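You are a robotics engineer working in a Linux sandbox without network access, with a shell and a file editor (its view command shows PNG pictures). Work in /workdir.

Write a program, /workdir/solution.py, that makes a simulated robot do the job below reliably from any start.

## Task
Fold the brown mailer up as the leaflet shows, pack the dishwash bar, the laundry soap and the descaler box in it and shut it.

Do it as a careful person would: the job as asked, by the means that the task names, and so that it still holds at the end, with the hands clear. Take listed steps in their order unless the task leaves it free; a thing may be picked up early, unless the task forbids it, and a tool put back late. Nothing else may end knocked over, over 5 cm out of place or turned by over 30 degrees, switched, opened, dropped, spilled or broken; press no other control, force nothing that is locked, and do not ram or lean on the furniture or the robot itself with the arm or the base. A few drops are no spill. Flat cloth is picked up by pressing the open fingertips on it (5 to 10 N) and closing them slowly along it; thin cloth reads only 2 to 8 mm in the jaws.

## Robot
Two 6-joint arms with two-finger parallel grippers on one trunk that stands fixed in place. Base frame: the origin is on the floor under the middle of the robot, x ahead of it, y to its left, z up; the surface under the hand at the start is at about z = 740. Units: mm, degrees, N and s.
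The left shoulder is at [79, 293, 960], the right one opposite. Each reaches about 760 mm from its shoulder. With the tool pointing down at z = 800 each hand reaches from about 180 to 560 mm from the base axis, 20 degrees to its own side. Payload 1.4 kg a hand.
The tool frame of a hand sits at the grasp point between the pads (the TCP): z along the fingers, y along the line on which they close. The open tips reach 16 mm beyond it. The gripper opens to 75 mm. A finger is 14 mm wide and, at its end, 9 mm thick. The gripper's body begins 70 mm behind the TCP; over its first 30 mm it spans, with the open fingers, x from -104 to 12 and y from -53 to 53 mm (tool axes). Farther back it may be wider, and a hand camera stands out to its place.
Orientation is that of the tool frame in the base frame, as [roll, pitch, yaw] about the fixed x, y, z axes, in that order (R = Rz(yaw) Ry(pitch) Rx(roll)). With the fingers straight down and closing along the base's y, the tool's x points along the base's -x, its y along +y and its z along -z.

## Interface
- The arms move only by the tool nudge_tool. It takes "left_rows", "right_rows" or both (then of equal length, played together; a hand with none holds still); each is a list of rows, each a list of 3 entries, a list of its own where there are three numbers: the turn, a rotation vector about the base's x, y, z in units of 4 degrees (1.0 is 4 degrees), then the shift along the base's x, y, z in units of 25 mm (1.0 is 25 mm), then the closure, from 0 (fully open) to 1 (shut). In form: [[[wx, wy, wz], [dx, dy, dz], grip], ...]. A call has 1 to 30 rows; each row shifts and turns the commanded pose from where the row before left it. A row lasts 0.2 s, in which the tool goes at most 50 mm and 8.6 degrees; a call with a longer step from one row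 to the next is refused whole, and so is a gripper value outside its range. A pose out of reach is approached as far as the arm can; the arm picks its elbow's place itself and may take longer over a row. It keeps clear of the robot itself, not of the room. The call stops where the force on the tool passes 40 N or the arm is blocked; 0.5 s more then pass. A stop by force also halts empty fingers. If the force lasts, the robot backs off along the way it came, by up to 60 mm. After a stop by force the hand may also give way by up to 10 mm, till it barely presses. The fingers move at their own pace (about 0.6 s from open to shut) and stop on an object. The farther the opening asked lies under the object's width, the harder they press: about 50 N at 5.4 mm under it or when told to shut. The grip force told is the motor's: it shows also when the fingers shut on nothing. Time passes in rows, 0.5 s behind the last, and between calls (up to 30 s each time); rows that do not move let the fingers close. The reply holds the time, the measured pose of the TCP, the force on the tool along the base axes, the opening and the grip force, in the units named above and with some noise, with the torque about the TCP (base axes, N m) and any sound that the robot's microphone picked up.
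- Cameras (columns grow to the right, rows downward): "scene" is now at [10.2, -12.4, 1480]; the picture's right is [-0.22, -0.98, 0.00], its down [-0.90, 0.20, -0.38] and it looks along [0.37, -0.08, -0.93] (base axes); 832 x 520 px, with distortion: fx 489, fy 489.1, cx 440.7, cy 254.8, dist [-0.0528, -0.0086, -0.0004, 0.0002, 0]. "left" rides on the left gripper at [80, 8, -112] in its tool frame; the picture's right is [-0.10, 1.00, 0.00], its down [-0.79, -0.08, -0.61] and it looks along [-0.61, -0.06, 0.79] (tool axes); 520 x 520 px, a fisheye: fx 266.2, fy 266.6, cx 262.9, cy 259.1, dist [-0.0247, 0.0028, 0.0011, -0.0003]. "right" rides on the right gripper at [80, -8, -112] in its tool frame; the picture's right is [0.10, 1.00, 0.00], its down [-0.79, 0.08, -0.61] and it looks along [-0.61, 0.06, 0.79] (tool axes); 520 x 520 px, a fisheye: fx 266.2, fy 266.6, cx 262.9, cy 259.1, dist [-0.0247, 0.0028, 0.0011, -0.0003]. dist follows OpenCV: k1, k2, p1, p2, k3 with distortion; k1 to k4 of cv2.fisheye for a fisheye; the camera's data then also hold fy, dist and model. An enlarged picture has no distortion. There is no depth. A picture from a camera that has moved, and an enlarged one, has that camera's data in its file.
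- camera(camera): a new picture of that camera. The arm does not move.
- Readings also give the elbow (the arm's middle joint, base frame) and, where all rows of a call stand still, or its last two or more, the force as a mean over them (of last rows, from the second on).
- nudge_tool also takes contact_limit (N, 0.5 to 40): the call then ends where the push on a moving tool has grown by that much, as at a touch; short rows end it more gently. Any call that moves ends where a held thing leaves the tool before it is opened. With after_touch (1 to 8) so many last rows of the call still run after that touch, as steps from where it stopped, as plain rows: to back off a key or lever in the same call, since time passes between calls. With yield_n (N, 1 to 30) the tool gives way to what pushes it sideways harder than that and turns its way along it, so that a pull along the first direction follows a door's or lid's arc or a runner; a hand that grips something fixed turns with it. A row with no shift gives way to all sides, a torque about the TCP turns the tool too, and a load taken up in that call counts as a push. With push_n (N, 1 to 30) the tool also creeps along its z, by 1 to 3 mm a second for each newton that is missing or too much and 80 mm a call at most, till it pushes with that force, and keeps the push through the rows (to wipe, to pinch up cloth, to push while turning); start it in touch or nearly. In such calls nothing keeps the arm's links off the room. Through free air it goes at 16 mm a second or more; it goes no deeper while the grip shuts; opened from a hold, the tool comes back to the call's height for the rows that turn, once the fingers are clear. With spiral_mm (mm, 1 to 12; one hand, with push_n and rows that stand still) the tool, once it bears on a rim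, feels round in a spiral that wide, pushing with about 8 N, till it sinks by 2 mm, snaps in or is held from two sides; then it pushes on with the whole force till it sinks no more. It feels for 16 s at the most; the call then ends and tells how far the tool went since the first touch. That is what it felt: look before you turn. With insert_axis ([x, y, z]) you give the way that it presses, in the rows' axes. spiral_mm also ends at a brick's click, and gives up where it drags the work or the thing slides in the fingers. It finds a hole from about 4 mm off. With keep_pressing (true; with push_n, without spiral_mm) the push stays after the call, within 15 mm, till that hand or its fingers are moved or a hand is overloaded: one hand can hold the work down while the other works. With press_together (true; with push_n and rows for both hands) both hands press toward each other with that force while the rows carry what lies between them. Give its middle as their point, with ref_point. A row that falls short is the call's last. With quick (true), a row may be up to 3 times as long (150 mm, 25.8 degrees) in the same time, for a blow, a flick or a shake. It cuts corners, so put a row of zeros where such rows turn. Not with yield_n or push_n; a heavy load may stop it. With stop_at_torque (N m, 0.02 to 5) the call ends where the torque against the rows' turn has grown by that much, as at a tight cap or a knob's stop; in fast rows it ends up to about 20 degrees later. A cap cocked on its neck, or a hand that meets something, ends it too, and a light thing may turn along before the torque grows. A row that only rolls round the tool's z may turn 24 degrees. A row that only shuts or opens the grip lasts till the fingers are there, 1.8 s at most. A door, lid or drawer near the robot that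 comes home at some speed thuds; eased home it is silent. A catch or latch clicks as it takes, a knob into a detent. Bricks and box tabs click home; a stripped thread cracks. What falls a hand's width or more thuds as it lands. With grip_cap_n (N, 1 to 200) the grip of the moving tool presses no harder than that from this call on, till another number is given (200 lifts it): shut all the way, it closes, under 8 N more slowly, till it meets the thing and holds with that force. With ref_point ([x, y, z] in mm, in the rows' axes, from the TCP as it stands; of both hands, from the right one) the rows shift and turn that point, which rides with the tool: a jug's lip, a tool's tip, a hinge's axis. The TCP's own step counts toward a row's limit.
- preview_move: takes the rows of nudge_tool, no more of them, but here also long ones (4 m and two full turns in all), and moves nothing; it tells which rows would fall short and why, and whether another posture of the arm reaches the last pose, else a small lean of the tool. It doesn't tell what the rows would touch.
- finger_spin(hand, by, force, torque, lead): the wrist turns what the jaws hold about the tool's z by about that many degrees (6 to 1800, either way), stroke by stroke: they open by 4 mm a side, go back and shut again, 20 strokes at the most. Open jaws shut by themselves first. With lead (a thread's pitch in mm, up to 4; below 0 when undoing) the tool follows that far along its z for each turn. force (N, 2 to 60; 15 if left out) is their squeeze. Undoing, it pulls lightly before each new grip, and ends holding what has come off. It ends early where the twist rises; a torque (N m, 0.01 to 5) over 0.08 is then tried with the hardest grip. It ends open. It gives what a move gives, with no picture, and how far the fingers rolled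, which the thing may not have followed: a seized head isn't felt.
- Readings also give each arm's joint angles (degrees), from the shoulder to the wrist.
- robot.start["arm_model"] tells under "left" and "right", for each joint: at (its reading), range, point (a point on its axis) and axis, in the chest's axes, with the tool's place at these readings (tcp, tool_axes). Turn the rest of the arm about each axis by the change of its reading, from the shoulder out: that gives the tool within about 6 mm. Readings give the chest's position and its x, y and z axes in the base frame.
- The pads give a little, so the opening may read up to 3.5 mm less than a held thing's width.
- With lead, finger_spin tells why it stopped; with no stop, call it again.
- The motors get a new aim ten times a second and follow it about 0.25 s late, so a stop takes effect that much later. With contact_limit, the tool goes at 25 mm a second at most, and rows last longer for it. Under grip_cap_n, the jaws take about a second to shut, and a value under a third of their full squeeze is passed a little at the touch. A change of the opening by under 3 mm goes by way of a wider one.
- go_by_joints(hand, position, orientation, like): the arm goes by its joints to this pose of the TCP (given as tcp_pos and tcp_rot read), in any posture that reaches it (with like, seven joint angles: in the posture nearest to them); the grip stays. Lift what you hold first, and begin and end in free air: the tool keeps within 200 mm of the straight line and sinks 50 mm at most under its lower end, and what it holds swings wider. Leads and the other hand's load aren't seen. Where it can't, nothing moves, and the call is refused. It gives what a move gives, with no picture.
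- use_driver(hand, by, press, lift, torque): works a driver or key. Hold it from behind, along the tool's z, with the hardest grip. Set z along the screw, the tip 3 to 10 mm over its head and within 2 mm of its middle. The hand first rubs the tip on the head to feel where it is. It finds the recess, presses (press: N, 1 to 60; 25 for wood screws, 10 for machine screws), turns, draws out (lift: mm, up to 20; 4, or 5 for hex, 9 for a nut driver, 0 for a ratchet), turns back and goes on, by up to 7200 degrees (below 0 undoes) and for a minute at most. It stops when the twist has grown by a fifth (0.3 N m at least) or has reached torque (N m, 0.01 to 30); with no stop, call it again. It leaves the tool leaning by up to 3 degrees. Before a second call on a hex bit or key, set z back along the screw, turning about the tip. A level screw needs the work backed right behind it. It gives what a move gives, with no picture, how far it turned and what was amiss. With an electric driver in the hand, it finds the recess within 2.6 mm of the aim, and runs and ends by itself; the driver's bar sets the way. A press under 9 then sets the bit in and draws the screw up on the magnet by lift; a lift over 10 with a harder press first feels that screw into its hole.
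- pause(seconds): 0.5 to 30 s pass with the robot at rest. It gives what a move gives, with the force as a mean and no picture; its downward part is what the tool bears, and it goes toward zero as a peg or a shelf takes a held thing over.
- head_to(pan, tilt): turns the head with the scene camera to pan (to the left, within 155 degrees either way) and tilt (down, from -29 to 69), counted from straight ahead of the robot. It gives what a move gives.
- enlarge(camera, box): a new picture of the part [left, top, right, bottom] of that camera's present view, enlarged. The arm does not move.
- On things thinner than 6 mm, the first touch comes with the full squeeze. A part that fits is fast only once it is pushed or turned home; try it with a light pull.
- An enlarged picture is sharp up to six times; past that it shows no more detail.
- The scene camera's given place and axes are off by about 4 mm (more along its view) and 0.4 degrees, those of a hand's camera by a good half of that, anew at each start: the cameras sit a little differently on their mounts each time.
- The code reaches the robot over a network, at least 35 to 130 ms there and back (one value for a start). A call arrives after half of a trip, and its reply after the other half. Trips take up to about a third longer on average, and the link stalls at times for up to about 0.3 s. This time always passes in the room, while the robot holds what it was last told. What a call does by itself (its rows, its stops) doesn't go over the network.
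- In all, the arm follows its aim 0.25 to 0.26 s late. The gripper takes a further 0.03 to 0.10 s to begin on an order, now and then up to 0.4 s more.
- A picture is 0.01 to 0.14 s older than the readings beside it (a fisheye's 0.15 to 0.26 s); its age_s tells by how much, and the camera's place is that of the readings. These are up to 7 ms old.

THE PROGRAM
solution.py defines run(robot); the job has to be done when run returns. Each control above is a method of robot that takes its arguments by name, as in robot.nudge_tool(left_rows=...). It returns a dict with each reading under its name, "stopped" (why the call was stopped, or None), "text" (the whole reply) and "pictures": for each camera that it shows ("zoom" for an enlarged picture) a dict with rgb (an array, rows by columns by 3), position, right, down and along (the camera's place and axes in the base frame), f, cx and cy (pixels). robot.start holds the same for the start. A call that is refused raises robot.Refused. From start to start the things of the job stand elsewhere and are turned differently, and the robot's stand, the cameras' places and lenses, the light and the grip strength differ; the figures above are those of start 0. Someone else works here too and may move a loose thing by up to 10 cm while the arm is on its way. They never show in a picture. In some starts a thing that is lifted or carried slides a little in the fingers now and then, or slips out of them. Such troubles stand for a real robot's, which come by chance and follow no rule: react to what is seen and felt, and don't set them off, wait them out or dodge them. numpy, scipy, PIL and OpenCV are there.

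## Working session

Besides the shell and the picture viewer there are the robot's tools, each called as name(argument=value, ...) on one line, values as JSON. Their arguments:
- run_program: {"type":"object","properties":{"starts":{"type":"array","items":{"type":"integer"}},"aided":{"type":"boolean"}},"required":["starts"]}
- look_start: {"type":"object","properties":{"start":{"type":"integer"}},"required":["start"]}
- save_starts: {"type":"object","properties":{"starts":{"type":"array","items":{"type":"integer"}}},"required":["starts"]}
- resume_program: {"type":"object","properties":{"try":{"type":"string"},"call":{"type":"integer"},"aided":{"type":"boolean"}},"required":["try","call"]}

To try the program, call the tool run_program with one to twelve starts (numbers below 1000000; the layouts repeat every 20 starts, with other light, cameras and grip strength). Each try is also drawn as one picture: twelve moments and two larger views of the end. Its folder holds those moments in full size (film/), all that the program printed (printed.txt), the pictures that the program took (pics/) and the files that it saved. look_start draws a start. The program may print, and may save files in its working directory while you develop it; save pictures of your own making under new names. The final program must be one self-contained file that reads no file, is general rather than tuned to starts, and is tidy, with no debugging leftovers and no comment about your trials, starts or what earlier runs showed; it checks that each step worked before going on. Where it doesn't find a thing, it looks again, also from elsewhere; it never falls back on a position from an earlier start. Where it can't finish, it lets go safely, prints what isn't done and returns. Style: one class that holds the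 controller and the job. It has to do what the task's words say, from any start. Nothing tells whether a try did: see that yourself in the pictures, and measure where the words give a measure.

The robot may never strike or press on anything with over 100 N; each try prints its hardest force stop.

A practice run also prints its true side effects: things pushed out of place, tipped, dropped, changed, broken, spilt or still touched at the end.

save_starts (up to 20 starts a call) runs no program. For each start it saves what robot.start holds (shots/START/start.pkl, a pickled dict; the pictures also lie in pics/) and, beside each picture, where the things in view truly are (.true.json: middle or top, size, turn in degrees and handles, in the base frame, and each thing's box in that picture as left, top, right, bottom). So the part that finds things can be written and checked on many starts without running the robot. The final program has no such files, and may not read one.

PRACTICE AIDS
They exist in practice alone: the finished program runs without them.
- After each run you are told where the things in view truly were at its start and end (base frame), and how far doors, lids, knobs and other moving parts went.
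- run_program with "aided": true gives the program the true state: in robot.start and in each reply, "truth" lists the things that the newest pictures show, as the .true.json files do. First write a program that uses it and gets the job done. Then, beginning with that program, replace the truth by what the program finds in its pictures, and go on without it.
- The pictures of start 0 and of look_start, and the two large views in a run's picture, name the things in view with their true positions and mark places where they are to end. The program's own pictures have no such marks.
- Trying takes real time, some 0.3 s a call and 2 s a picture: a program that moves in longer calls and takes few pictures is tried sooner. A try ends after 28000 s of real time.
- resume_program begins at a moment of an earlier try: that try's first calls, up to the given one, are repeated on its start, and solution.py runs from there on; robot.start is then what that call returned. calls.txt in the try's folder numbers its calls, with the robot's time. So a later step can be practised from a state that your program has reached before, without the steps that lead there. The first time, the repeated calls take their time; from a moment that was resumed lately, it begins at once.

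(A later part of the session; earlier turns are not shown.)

run_program(starts=[5,6,7,8,13,19], aided=true)

```text
start 5: the program ran to its end; ended at 861 s after 547 calls; force stops 1, the hardest at 40 N; side effects: none; picture: runs/117_start5/film.png
truly, at the start (base frame, mm): brown mailer middle [302.0, -256.0, 741.0], turned -55.0 degrees; dishwash bar middle [449.0, 157.0, 752.0], turned 95.0 degrees; brown mailer inside top [305.0, -253.0, 743.0], turned -55.0 degrees; laundry soap middle [365.0, 145.0, 752.0], turned 98.0 degrees; descaler box middle [281.0, 133.0, 752.0], turned 102.0 degrees; shelf divider middle [260.0, 347.0, 775.0], turned 0.0 degrees; shelf divider middle [310.0, 347.0, 775.0], turned 0.0 degrees; shelf divider middle [360.0, 347.0, 775.0], turned 0.0 degrees; bath cleaner card middle [196.0, 524.0, 778.0], turned -90.0 degrees; shelf divider middle [410.0, 347.0, 775.0], turned 0.0 degrees; divider holder middle [360.0, 347.0, 750.0], turned -90.0 degrees; shelf divider middle [460.0, 347.0, 775.0], turned 0.0 degrees; brown mailer back wall middle [382.0, -200.0, 741.0], turned to -0.0 degrees (shut 90.0, open 0.0); floor wash card middle [196.0, 636.0, 778.0], turned -90.0 degrees; brown mailer front wall middle [221.0, -311.0, 741.0], turned to 0.0 degrees (shut 90.0, open 0.0); brown mailer left outer wall middle [222.0, -141.0, 741.0], turned to 0.0 degrees (shut 90.0, open 0.0)
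truly, at the end (base frame, mm): brown mailer middle [333.0, -66.0, 741.0], turned -108.0 degrees; dishwash bar middle [315.0, -124.0, 751.0], turned 163.0 degrees; brown mailer inside top [337.0, -67.0, 743.0], turned -108.0 degrees; laundry soap middle [331.0, -77.0, 751.0], turned 165.0 degrees; descaler box middle [352.0, -7.0, 751.0], turned 162.0 degrees; bath cleaner card middle [196.0, 524.0, 778.0], turned -90.0 degrees; shelf divider middle [260.0, 347.0, 775.0], turned 0.0 degrees; shelf divider middle [310.0, 347.0, 775.0], turned 0.0 degrees; shelf divider middle [360.0, 347.0, 775.0], turned 0.0 degrees; shelf divider middle [410.0, 347.0, 775.0], turned 0.0 degrees; divider holder middle [360.0, 347.0, 750.0], turned -90.0 degrees; shelf divider middle [460.0, 347.0, 775.0], turned 0.0 degrees; card holder middle [195.0, 692.0, 750.0], turned -90.0 degrees; brown mailer right wall top middle [300.0, -166.0, 805.0], turned to 90.4 degrees (shut 90.0, open 0.0); brown mailer right outer wall middle [299.0, -169.0, 773.0], turned to 89.5 degrees (shut 90.0, open 0.0); brown mailer right lid wing middle [307.0, -160.0, 779.0], turned to 89.1 degrees (shut 90.0, open 0.0)
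truly, parts that move: brown mailer back wall turns from 90 (shut) to 0 (open) degrees: -0 at the start, -0.1 to 144.3 on the way, 87 at the end; brown mailer front wall turns from 90 (shut) to 0 (open) degrees: 0 at the start, 0 to 147.2 on the way, 86.7 at the end; brown mailer left outer wall turns from 90 (shut) to 0 (open) degrees: 0 at the start, -1.7 to 90.4 on the way, 89.6 at the end; brown mailer right front ear turns from 90 (shut) to 0 (open) degrees: -0 at the start, -28.2 to 154.1 on the way, 89.6 at the end; brown mailer right wall top turns from 90 (shut) to 0 (open) degrees: 0 at the start, -0.1 to 99 on the way, 90.4 at the end; brown mailer right outer wall turns from 90 (shut) to 0 (open) degrees: 0 at the start, 0 to 90.4 on the way, 89.5 at the end; brown mailer right inner wall turns from 90 (shut) to 0 (open) degrees: 0 at the start, -0.1 to 111.9 on the way, 89 at the end; brown mailer right back ear turns from 90 (shut) to 0 (open) degrees: 0 at the start, -18.2 to 155.5 on the way, 89.6 at the end
[ready 25] [wr 74 95/94] [wl 99 95/94] [z 126 71/72 -69/-69] [start 158 28/28] (stop 166 row 8 (right hand): the force on the to) [front 177 87/87] [lfe 199 94/95] [lbe 221 90/91] [rfe 243 91/91] [rbe 265 93/92 65/66 80/80] [stood 287 44/44 86/86] (stop 302 slid) ( 310 heard: click, click) [right 320 83/93 97/87] [second 364 41/41] (stop 378 slid) ( 391 heard: click, click) [left 397 83/86 97/94] [packed 466] [lid 485 -5/-6] [tuck 513 66/69] [shut 547 92/95 87/87]

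start 6: the program ran to its end; ended at 823 s after 559 calls; force stops 1, the hardest at 40 N; side effects: none; picture: runs/117_start6/film.png
truly, at the start (base frame, mm): brown mailer middle [282.0, -136.0, 741.0], turned -116.0 degrees; dishwash bar middle [270.0, 276.0, 752.0], turned -108.0 degrees; brown mailer inside top [286.0, -137.0, 743.0], turned -116.0 degrees; laundry soap middle [352.0, 254.0, 752.0], turned -105.0 degrees; descaler box middle [434.0, 232.0, 752.0], turned -102.0 degrees; brown mailer front wall middle [194.0, -93.0, 741.0], turned to 0.0 degrees (shut 90.0, open 0.0); brown mailer left front ear middle [253.0, 28.0, 741.0], turned to -0.0 degrees (shut 90.0, open 0.0); brown mailer left outer wall middle [343.0, -10.0, 741.0], turned to 0.0 degrees (shut 90.0, open 0.0); picking tray middle [352.0, 254.0, 745.0], turned -105.0 degrees; brown mailer left inner wall middle [373.0, 53.0, 741.0], turned to 0.0 degrees (shut 90.0, open 0.0); brown mailer left wall top middle [358.0, 22.0, 741.0], turned to 0.0 degrees (shut 90.0, open 0.0); brown mailer back wall middle [370.0, -178.0, 741.0], turned to -0.0 degrees (shut 90.0, open 0.0); brown mailer left back ear middle [428.0, -56.0, 741.0], turned to 0.0 degrees (shut 90.0, open 0.0); brown mailer right front ear middle [136.0, -215.0, 741.0], turned to -0.0 degrees (shut 90.0, open 0.0); brown mailer right outer wall middle [221.0, -262.0, 741.0], turned to 0.0 degrees (shut 90.0, open 0.0); brown mailer right wall top middle [206.0, -293.0, 741.0], turned to 0.0 degrees (shut 90.0, open 0.0)
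truly, at the end (base frame, mm): brown mailer middle [323.0, -55.0, 741.0], turned -110.0 degrees; dishwash bar middle [298.0, -110.0, 751.0], turned 160.0 degrees; brown mailer inside top [327.0, -56.0, 743.0], turned -110.0 degrees; laundry soap middle [320.0, -65.0, 751.0], turned 163.0 degrees; descaler box middle [341.0, 2.0, 751.0], turned 161.0 degrees; shelf divider middle [260.0, 447.0, 775.0], turned 0.0 degrees; shelf divider middle [310.0, 447.0, 775.0], turned 0.0 degrees; shelf divider middle [360.0, 447.0, 775.0], turned 0.0 degrees; shelf divider middle [410.0, 447.0, 775.0], turned 0.0 degrees; bath cleaner card middle [196.0, 624.0, 778.0], turned -90.0 degrees; divider holder middle [360.0, 447.0, 750.0], turned -90.0 degrees; shelf divider middle [460.0, 447.0, 775.0], turned 0.0 degrees; picking tray middle [357.0, 254.0, 745.0], turned -104.0 degrees; brown mailer right wall top middle [287.0, -154.0, 805.0], turned to 83.9 degrees (shut 90.0, open 0.0); brown mailer right outer wall middle [286.0, -157.0, 773.0], turned to 89.6 degrees (shut 90.0, open 0.0); card holder middle [195.0, 792.0, 750.0], turned -90.0 degrees
truly, parts that move: brown mailer front wall turns from 90 (shut) to 0 (open) degrees: 0 at the start, 0 to 147.2 on the way, 86.7 at the end; brown mailer left front ear turns from 90 (shut) to 0 (open) degrees: -0 at the start, -28.2 to 165.3 on the way, 89.6 at the end; brown mailer left outer wall turns from 90 (shut) to 0 (open) degrees: 0 at the start, -3.7 to 90.4 on the way, 89.6 at the end; brown mailer left inner wall turns from 90 (shut) to 0 (open) degrees: 0 at the start, 0 to 111.4 on the way, 99 at the end; brown mailer left wall top turns from 90 (shut) to 0 (open) degrees: 0 at the start, 0 to 99.4 on the way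, 80.2 at the end; brown mailer back wall turns from 90 (shut) to 0 (open) degrees: -0 at the start, -0.1 to 145.3 on the way, 87.3 at the end; brown mailer left back ear turns from 90 (shut) to 0 (open) degrees: 0 at the start, -20.6 to 150.8 on the way, 89.6 at the end; brown mailer right front ear turns from 90 (shut) to 0 (open) degrees: -0 at the start, -28.2 to 155.6 on the way, 89.6 at the end
[ready 25] [wr 85 95/94] [wl 110 93/93] [z 136 72/72 -69/-69] [start 168 26/26] (stop 176 row 10 (right hand): the force on the t) [front 187 86/87] [lfe 209 96/98] 
 224 lbe ! the left hand is held back
[lbe 255 90/89] [rfe 277 90/90] [rbe 299 94/93 66/65 83/83] [stood 321 42/44 86/86] (stop 336 slid) ( 344 heard: click, click) [right 354 83/84 97/95] [second 375 42/44] ( 401 heard: click, click) [left 407 83/80 97/99] [packed 475] [lid 494 -4/-6] [tuck 522 66/67] [shut 559 92/95 87/87]

start 7: the program ran to its end; ended at 805 s after 514 calls; force stops 2, the hardest at 40 N; side effects: none; picture: runs/117_start7/film.png
truly, at the start (base frame, mm): brown mailer middle [284.0, -142.0, 741.0], turned -83.0 degrees; dishwash bar middle [263.0, 218.0, 752.0], turned -104.0 degrees; brown mailer inside top [288.0, -142.0, 743.0], turned -83.0 degrees; laundry soap middle [346.0, 203.0, 752.0], turned -100.0 degrees; descaler box middle [430.0, 188.0, 752.0], turned -97.0 degrees; picking tray middle [346.0, 203.0, 745.0], turned -100.0 degrees; brown mailer back wall middle [382.0, -131.0, 741.0], turned to -0.0 degrees (shut 90.0, open 0.0); brown mailer left outer wall middle [268.0, -3.0, 741.0], turned to 0.0 degrees (shut 90.0, open 0.0); brown mailer left back ear middle [365.0, 3.0, 741.0], turned to 0.0 degrees (shut 90.0, open 0.0); brown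 mailer left inner wall middle [260.0, 66.0, 741.0], turned to 0.0 degrees (shut 90.0, open 0.0); brown mailer front wall middle [187.0, -153.0, 741.0], turned to 0.0 degrees (shut 90.0, open 0.0); brown mailer left wall top middle [264.0, 31.0, 741.0], turned to 0.0 degrees (shut 90.0, open 0.0); brown mailer lid middle [477.0, -120.0, 741.0], turned to 0.0 degrees (shut 90.0, open 0.0); brown mailer left front ear middle [173.0, -19.0, 741.0], turned to -0.0 degrees (shut 90.0, open 0.0); brown mailer right back ear middle [396.0, -265.0, 741.0], turned to 0.0 degrees (shut 90.0, open 0.0); brown mailer right outer wall middle [300.0, -281.0, 741.0], turned to 0.0 degrees (shut 90.0, open 0.0)
truly, at the end (base frame, mm): brown mailer middle [341.0, -73.0, 741.0], turned -108.0 degrees; dishwash bar middle [317.0, -138.0, 751.0], turned 165.0 degrees; brown mailer inside top [345.0, -74.0, 743.0], turned -108.0 degrees; laundry soap middle [333.0, -93.0, 751.0], turned 164.0 degrees; descaler box middle [356.0, -17.0, 751.0], turned 162.0 degrees; shelf divider middle [260.0, 447.0, 775.0], turned 0.0 degrees; shelf divider middle [310.0, 447.0, 775.0], turned 0.0 degrees; shelf divider middle [360.0, 447.0, 775.0], turned 0.0 degrees; shelf divider middle [410.0, 447.0, 775.0], turned 0.0 degrees; divider holder middle [360.0, 447.0, 750.0], turned -90.0 degrees; shelf divider middle [460.0, 447.0, 775.0], turned 0.0 degrees; brown mailer right wall top middle [308.0, -173.0, 804.0], turned to 91.9 degrees (shut 90.0, open 0.0); brown mailer right outer wall middle [307.0, -176.0, 773.0], turned to 89.5 degrees (shut 90.0, open 0.0); brown mailer right lid wing middle [316.0, -167.0, 778.0], turned to 89.3 degrees (shut 90.0, open 0.0); brown mailer right inner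 wall middle [309.0, -169.0, 773.0], turned to 87.5 degrees (shut 90.0, open 0.0); brown mailer right front ear middle [272.0, -161.0, 773.0], turned to 89.6 degrees (shut 90.0, open 0.0)
truly, parts that move: brown mailer back wall turns from 90 (shut) to 0 (open) degrees: -0 at the start, -0.1 to 146.4 on the way, 86 at the end; brown mailer left outer wall turns from 90 (shut) to 0 (open) degrees: 0 at the start, -0.8 to 90.4 on the way, 89.5 at the end; brown mailer left back ear turns from 90 (shut) to 0 (open) degrees: 0 at the start, -22.9 to 153.9 on the way, 89.5 at the end; brown mailer left inner wall turns from 90 (shut) to 0 (open) degrees: 0 at the start, -0.2 to 111.9 on the way, 88 at the end; brown mailer front wall turns from 90 (shut) to 0 (open) degrees: 0 at the start, 0 to 145.7 on the way, 87.7 at the end; brown mailer left wall top turns from 90 (shut) to 0 (open) degrees: 0 at the start, -0.3 to 99.6 on the way, 91.3 at the end; brown mailer lid turns from 90 (shut) to 0 (open) degrees: 0 at the start, -124 to 96 on the way, 96 at the end; brown mailer left front ear turns from 90 (shut) to 0 (open) degrees: -0 at the start, -25.6 to 149.8 on the way, 89.6 at the end
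[ready 25] [wr 63 94/94] [wl 88 94/94] [z 115 72/73 -71/-71] [start 147 27/27] (stop 155 row 9 (right hand): the force on the to) (stop 156 row 13 (right hand): the force on the t) [front 167 86/86] [lfe 189 88/89] [lbe 212 92/91] [rfe 234 93/93] [rbe 256 94/93 66/66 79/79] [stood 278 42/43 86/86] ( 300 heard: click, click) [right 310 83/93 97/87] [second 331 41/43] (stop 344 slid) (stop 345 slid) (stop 347 slid) ( 360 heard: click, click) [left 366 83/93 97/87] [packed 433] [lid 452 -4/-5] [tuck 480 66/68] [shut 514 92/96 87/86]

start 8: the program ran to its end; ended at 498 s after 333 calls; force stops 0; side effects: none; picture: runs/117_start8/film.png
truly, at the start (base frame, mm): brown mailer middle [235.0, -159.0, 741.0], turned -92.0 degrees; dishwash bar middle [427.0, 243.0, 752.0], turned 70.0 degrees; brown mailer inside top [239.0, -159.0, 743.0], turned -92.0 degrees; laundry soap middle [345.0, 267.0, 752.0], turned 74.0 degrees; descaler box middle [263.0, 291.0, 752.0], turned 77.0 degrees; picking tray middle [345.0, 267.0, 745.0], turned 74.0 degrees; brown mailer left outer wall middle [241.0, -19.0, 741.0], turned to 0.0 degrees (shut 90.0, open 0.0); brown mailer left wall top middle [242.0, 16.0, 741.0], turned to 0.0 degrees (shut 90.0, open 0.0); brown mailer left back ear middle [337.0, -28.0, 741.0], turned to 0.0 degrees (shut 90.0, open 0.0); shelf divider middle [310.0, 447.0, 775.0], turned 0.0 degrees; brown mailer back wall middle [333.0, -163.0, 741.0], turned to -0.0 degrees (shut 90.0, open 0.0); brown mailer left inner wall middle [244.0, 50.0, 741.0], turned to 0.0 degrees (shut 90.0, open 0.0); shelf divider middle [360.0, 447.0, 775.0], turned 0.0 degrees; brown mailer left front ear middle [144.0, -21.0, 741.0],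 turned to -0.0 degrees (shut 90.0, open 0.0); shelf divider middle [260.0, 447.0, 775.0], turned 0.0 degrees; brown mailer front wall middle [138.0, -155.0, 741.0], turned to 0.0 degrees (shut 90.0, open 0.0)
truly, at the end (base frame, mm): brown mailer middle [351.0, -89.0, 742.0], turned -102.0 degrees; dishwash bar middle [427.0, 243.0, 752.0], turned 70.0 degrees; brown mailer inside top [355.0, -90.0, 743.0], turned -102.0 degrees; laundry soap middle [345.0, 267.0, 752.0], turned 74.0 degrees; descaler box middle [263.0, 291.0, 752.0], turned 77.0 degrees; shelf divider middle [260.0, 447.0, 775.0], turned 0.0 degrees; shelf divider middle [310.0, 447.0, 775.0], turned 0.0 degrees; shelf divider middle [360.0, 447.0, 775.0], turned 0.0 degrees; shelf divider middle [410.0, 447.0, 775.0], turned 0.0 degrees; divider holder middle [360.0, 447.0, 750.0], turned -90.0 degrees; shelf divider middle [460.0, 447.0, 775.0], turned 0.0 degrees; brown mailer right inner wall middle [308.0, -294.0, 742.0], turned to -0.1 degrees (shut 90.0, open 0.0); picking tray middle [345.0, 267.0, 745.0], turned 74.0 degrees; brown mailer right wall top middle [315.0, -261.0, 742.0], turned to -0.1 degrees (shut 90.0, open 0.0); brown mailer right back ear middle [403.0, -238.0, 768.0], turned to -4.3 degrees (shut 90.0, open 0.0); brown mailer right outer wall middle [322.0, -226.0, 742.0], turned to 0.2 degrees (shut 90.0, open 0.0)
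truly, parts that move: brown mailer left outer wall turns from 90 (shut) to 0 (open) degrees: 0 at the start, -1.9 to 6.6 on the way, 0 at the end; brown mailer left wall top turns from 90 (shut) to 0 (open) degrees: 0 at the start, 0 to 1.5 on the way, 1 at the end; brown mailer left back ear turns from 90 (shut) to 0 (open) degrees: 0 at the start, -17.5 to 148.4 on the way, 86.7 at the end; brown mailer back wall turns from 90 (shut) to 0 (open) degrees: -0 at the start, -0.1 to 144 on the way, 64.9 at the end; brown mailer left inner wall turns from 90 (shut) to 0 (open) degrees: 0 at the start, 0 to 0.2 on the way, 0.2 at the end; brown mailer left front ear turns from 90 (shut) to 0 (open) degrees: -0 at the start, -27.8 to 162.9 on the way, 88.3 at the end; brown mailer front wall turns from 90 (shut) to 0 (open) degrees: 0 at the start, 0 to 146.4 on the way, 80.1 at the end; brown mailer right inner wall turns from 90 (shut) to 0 (open) degrees: 0 at the start, -0.1 to 0 on the way, -0.1 at the end
[ready 25] [wr 76 95/94] [wl 101 94/94] [z 127 71/72 -68/-69] [start 159 25/25] [front 177 86/86] [lfe 199 96/97] 
 212 lbe ! the left hand is held back
[lbe 243 89/88] [rfe 265 90/90] (nofit 272 r) (nofit 274 r) 
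 274 rbe ! the mailer is not seen as it should be
(nofit 289 r) (nofit 291 r) 
 291 rbe ! the mailer is not seen as it should be
(nofit 306 r) (nofit 308 r) 
 308 rbe ! the mailer is not seen as it should be
(nofit 323 r) (nofit 325 r) 
 325 rbe ! the mailer is not seen as it should be
GAVE UP the mailer is not seen as it should be

start 13: the program ran to its end; ended at 818 s after 537 calls; force stops 0; side effects: none; picture: runs/117_start13/film.png
truly, at the start (base frame, mm): brown mailer middle [332.0, -106.0, 741.0], turned -83.0 degrees; dishwash bar middle [513.0, 208.0, 752.0], turned 72.0 degrees; brown mailer inside top [336.0, -106.0, 743.0], turned -83.0 degrees; laundry soap middle [431.0, 230.0, 752.0], turned 75.0 degrees; descaler box middle [349.0, 252.0, 752.0], turned 78.0 degrees; picking tray middle [431.0, 230.0, 745.0], turned 75.0 degrees; brown mailer left front ear middle [220.0, 16.0, 741.0], turned to -0.0 degrees (shut 90.0, open 0.0); brown mailer front wall middle [235.0, -118.0, 741.0], turned to 0.0 degrees (shut 90.0, open 0.0); brown mailer left outer wall middle [315.0, 33.0, 741.0], turned to 0.0 degrees (shut 90.0, open 0.0); shelf divider middle [360.0, 397.0, 775.0], turned 0.0 degrees; shelf divider middle [410.0, 397.0, 775.0], turned 0.0 degrees; shelf divider middle [310.0, 397.0, 775.0], turned 0.0 degrees; brown mailer left wall top middle [311.0, 67.0, 741.0], turned to 0.0 degrees (shut 90.0, open 0.0); shelf divider middle [460.0, 397.0, 775.0], turned 0.0 degrees; divider holder middle [410.0, 397.0, 750.0], turned -90.0 degrees; brown mailer left inner wall middle [307.0, 101.0, 741.0], turned to 0.0 degrees (shut 90.0, open 0.0)
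truly, at the end (base frame, mm): brown mailer middle [364.0, -78.0, 741.0], turned -113.0 degrees; dishwash bar middle [346.0, -132.0, 751.0], turned -23.0 degrees; brown mailer inside top [367.0, -80.0, 743.0], turned -113.0 degrees; laundry soap middle [363.0, -87.0, 751.0], turned -21.0 degrees; descaler box middle [388.0, -20.0, 751.0], turned -23.0 degrees; shelf divider middle [310.0, 397.0, 775.0], turned 0.0 degrees; shelf divider middle [360.0, 397.0, 775.0], turned 0.0 degrees; bath cleaner card middle [246.0, 574.0, 778.0], turned -90.0 degrees; shelf divider middle [410.0, 397.0, 775.0], turned 0.0 degrees; divider holder middle [410.0, 397.0, 750.0], turned -90.0 degrees; shelf divider middle [460.0, 397.0, 775.0], turned 0.0 degrees; shelf divider middle [510.0, 397.0, 775.0], turned 0.0 degrees; brown mailer right wall top middle [322.0, -175.0, 805.0], turned to 87.5 degrees (shut 90.0, open 0.0); card holder middle [245.0, 742.0, 750.0], turned -90.0 degrees; brown mailer right outer wall middle [321.0, -178.0, 773.0], turned to 89.5 degrees (shut 90.0, open 0.0); picking tray middle [431.0, 230.0, 745.0], turned 75.0 degrees
truly, parts that move: brown mailer left front ear turns from 90 (shut) to 0 (open) degrees: -0 at the start, -33.8 to 154.9 on the way, 89.6 at the end; brown mailer front wall turns from 90 (shut) to 0 (open) degrees: 0 at the start, 0 to 148.4 on the way, 86.5 at the end; brown mailer left outer wall turns from 90 (shut) to 0 (open) degrees: 0 at the start, -0.1 to 90.4 on the way, 89.6 at the end; brown mailer left wall top turns from 90 (shut) to 0 (open) degrees: 0 at the start, 0 to 99.5 on the way, 85.3 at the end; brown mailer left inner wall turns from 90 (shut) to 0 (open) degrees: 0 at the start, 0 to 111 on the way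, 94 at the end; brown mailer right inner wall turns from 90 (shut) to 0 (open) degrees: 0 at the start, 0 to 112 on the way, 91.9 at the end; brown mailer right wall top turns from 90 (shut) to 0 (open) degrees: 0 at the start, -0.1 to 99.4 on the way, 87.5 at the end; brown mailer right front ear turns from 90 (shut) to 0 (open) degrees: -0 at the start, -33.8 to 154.2 on the way, 89.6 at the end
[ready 25] [wr 65 94/94] [wl 90 93/93] [z 118 77/77 -70/-70] [start 150 24/24] [front 169 88/87] [lfe 191 89/90] 
 204 lbe ! the left hand is held back
[lbe 235 92/93] [rfe 257 92/91] [rbe 279 94/93 71/71 80/80] [stood 301 44/45 87/86] (stop 315 slid) (stop 317 slid) ( 325 heard: click, click) [right 335 83/88 97/91] [second 356 42/42] (stop 370 slid) ( 383 heard: click, click) [left 389 83/85 97/94] [packed 456] [lid 475 -4/-5] [tuck 503 66/67] [shut 537 92/95 87/87]

start 19: the program ran to its end; ended at 923 s after 598 calls; force stops 0; side effects: none; picture: runs/117_start19/film.png
truly, at the start (base frame, mm): brown mailer middle [432.0, -200.0, 741.0], turned -97.0 degrees; dishwash bar middle [481.0, 129.0, 752.0], turned -93.0 degrees; brown mailer inside top [436.0, -201.0, 743.0], turned -97.0 degrees; laundry soap middle [566.0, 129.0, 752.0], turned -90.0 degrees; descaler box middle [651.0, 130.0, 752.0], turned -86.0 degrees; brown mailer front wall middle [335.0, -188.0, 741.0], turned to 0.0 degrees (shut 90.0, open 0.0); bath cleaner card middle [346.0, 474.0, 778.0], turned -90.0 degrees; brown mailer right front ear middle [320.0, -322.0, 741.0], turned to -0.0 degrees (shut 90.0, open 0.0); brown mailer left front ear middle [353.0, -54.0, 741.0], turned to -0.0 degrees (shut 90.0, open 0.0); brown mailer right outer wall middle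 [415.0, -339.0, 741.0], turned to 0.0 degrees (shut 90.0, open 0.0); floor wash card middle [346.0, 586.0, 778.0], turned -90.0 degrees; brown mailer left outer wall middle [450.0, -61.0, 741.0], turned to 0.0 degrees (shut 90.0, open 0.0); brown mailer right wall top middle [411.0, -374.0, 741.0], turned to 0.0 degrees (shut 90.0, open 0.0); brown mailer back wall middle [530.0, -212.0, 741.0], turned to -0.0 degrees (shut 90.0, open 0.0); shelf divider middle [410.0, 297.0, 775.0], turned 0.0 degrees; brown mailer left wall top middle [454.0, -27.0, 741.0], turned to 0.0 degrees (shut 90.0, open 0.0)
truly, at the end (base frame, mm): brown mailer middle [346.0, -88.0, 741.0], turned -115.0 degrees; dishwash bar middle [316.0, -145.0, 751.0], turned -24.0 degrees; brown mailer inside top [350.0, -90.0, 743.0], turned -115.0 degrees; laundry soap middle [337.0, -93.0, 751.0], turned -25.0 degrees; descaler box middle [365.0, -33.0, 751.0], turned -25.0 degrees; bath cleaner card middle [346.0, 474.0, 778.0], turned -90.0 degrees; floor wash card middle [346.0, 586.0, 778.0], turned -90.0 degrees; card holder middle [345.0, 642.0, 750.0], turned -90.0 degrees; shelf divider middle [410.0, 297.0, 775.0], turned 0.0 degrees; toilet gel card middle [346.0, 698.0, 778.0], turned -90.0 degrees; brown mailer right lid wing middle [366.0, -204.0, 874.0], turned to 90.9 degrees (shut 90.0, open 0.0); shelf divider middle [460.0, 297.0, 775.0], turned 0.0 degrees; brown mailer right wall top middle [302.0, -184.0, 805.0], turned to 79.3 degrees (shut 90.0, open 0.0); brown mailer right back ear middle [339.0, -200.0, 775.0], turned to 89.6 degrees (shut 90.0, open 0.0); brown mailer right outer wall middle [301.0, -187.0, 773.0], turned to 89.6 degrees (shut 90.0, open 0.0); brown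 mailer right inner wall middle [304.0, -180.0, 775.0], turned to 99.9 degrees (shut 90.0, open 0.0)
truly, parts that move: brown mailer front wall turns from 90 (shut) to 0 (open) degrees: 0 at the start, -3 to 143.2 on the way, 86.9 at the end; brown mailer right front ear turns from 90 (shut) to 0 (open) degrees: -0 at the start, -18.7 to 157.7 on the way, 89.6 at the end; brown mailer left front ear turns from 90 (shut) to 0 (open) degrees: -0 at the start, -18.7 to 153.2 on the way, 89.6 at the end; brown mailer right outer wall turns from 90 (shut) to 0 (open) degrees: 0 at the start, 0 to 90.4 on the way, 89.6 at the end; brown mailer left outer wall turns from 90 (shut) to 0 (open) degrees: 0 at the start, -1.1 to 90.4 on the way, 89.6 at the end; brown mailer right wall top turns from 90 (shut) to 0 (open) degrees: 0 at the start, 0 to 98.8 on the way, 79.3 at the end; brown mailer back wall turns from 90 (shut) to 0 (open) degrees: -0 at the start, -0.1 to 143.9 on the way, 84.1 at the end; brown mailer left wall top turns from 90 (shut) to 0 (open) degrees: 0 at the start, 0 to 98.2 on the way, 80.1 at the end
[ready 25] [wr 74 95/95] [wl 99 96/95] [z 125 71/72 -66/-67] [start 212 29/28] [front 230 84/84] [lfe 252 91/91] [lbe 274 88/88] [rfe 296 94/94] [rbe 318 91/90 49/50 74/74] [stood 340 44/45 85/84] (stop 356 slid) ( 363 heard: click, click) [right 373 83/80 97/99] [second 394 41/81] (stop 409 slid) ( 421 heard: click, click) [left 427 83/80 97/99] [packed 500] [lid 519 -5/-6] (SHORT 554 right (row 11: joint 4 at its end (1 is at the shoulder); short by 2.0 mm and 6.0 degrees)) 
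 554 tuck ! the right hand was stopped on its way
(SHORT 558 right (row 1: joint 4 at its end (1 is at the shoulder); short by 17.0 mm and 0.0 degrees)) (SHORT 571 right (row 11: joint 4 at its end (1 is at the shoulder); short by 5.0 mm and 6.0 degrees)) 
 571 tuck ! the right hand was stopped on its way
(SHORT 575 right (row 1: joint 4 at its end (1 is at the shoulder); short by 16.0 mm and 0.0 degrees)) (SHORT 588 right (row 11: joint 4 at its end (1 is at the shoulder); short by 5.0 mm and 6.0 degrees)) 
 588 tuck ! the right hand was stopped on its way
(SHORT 592 right (row 1: joint 4 at its end (1 is at the shoulder); short by 16.0 mm and 0.0 degrees)) GAVE UP the right hand was stopped on its way
```

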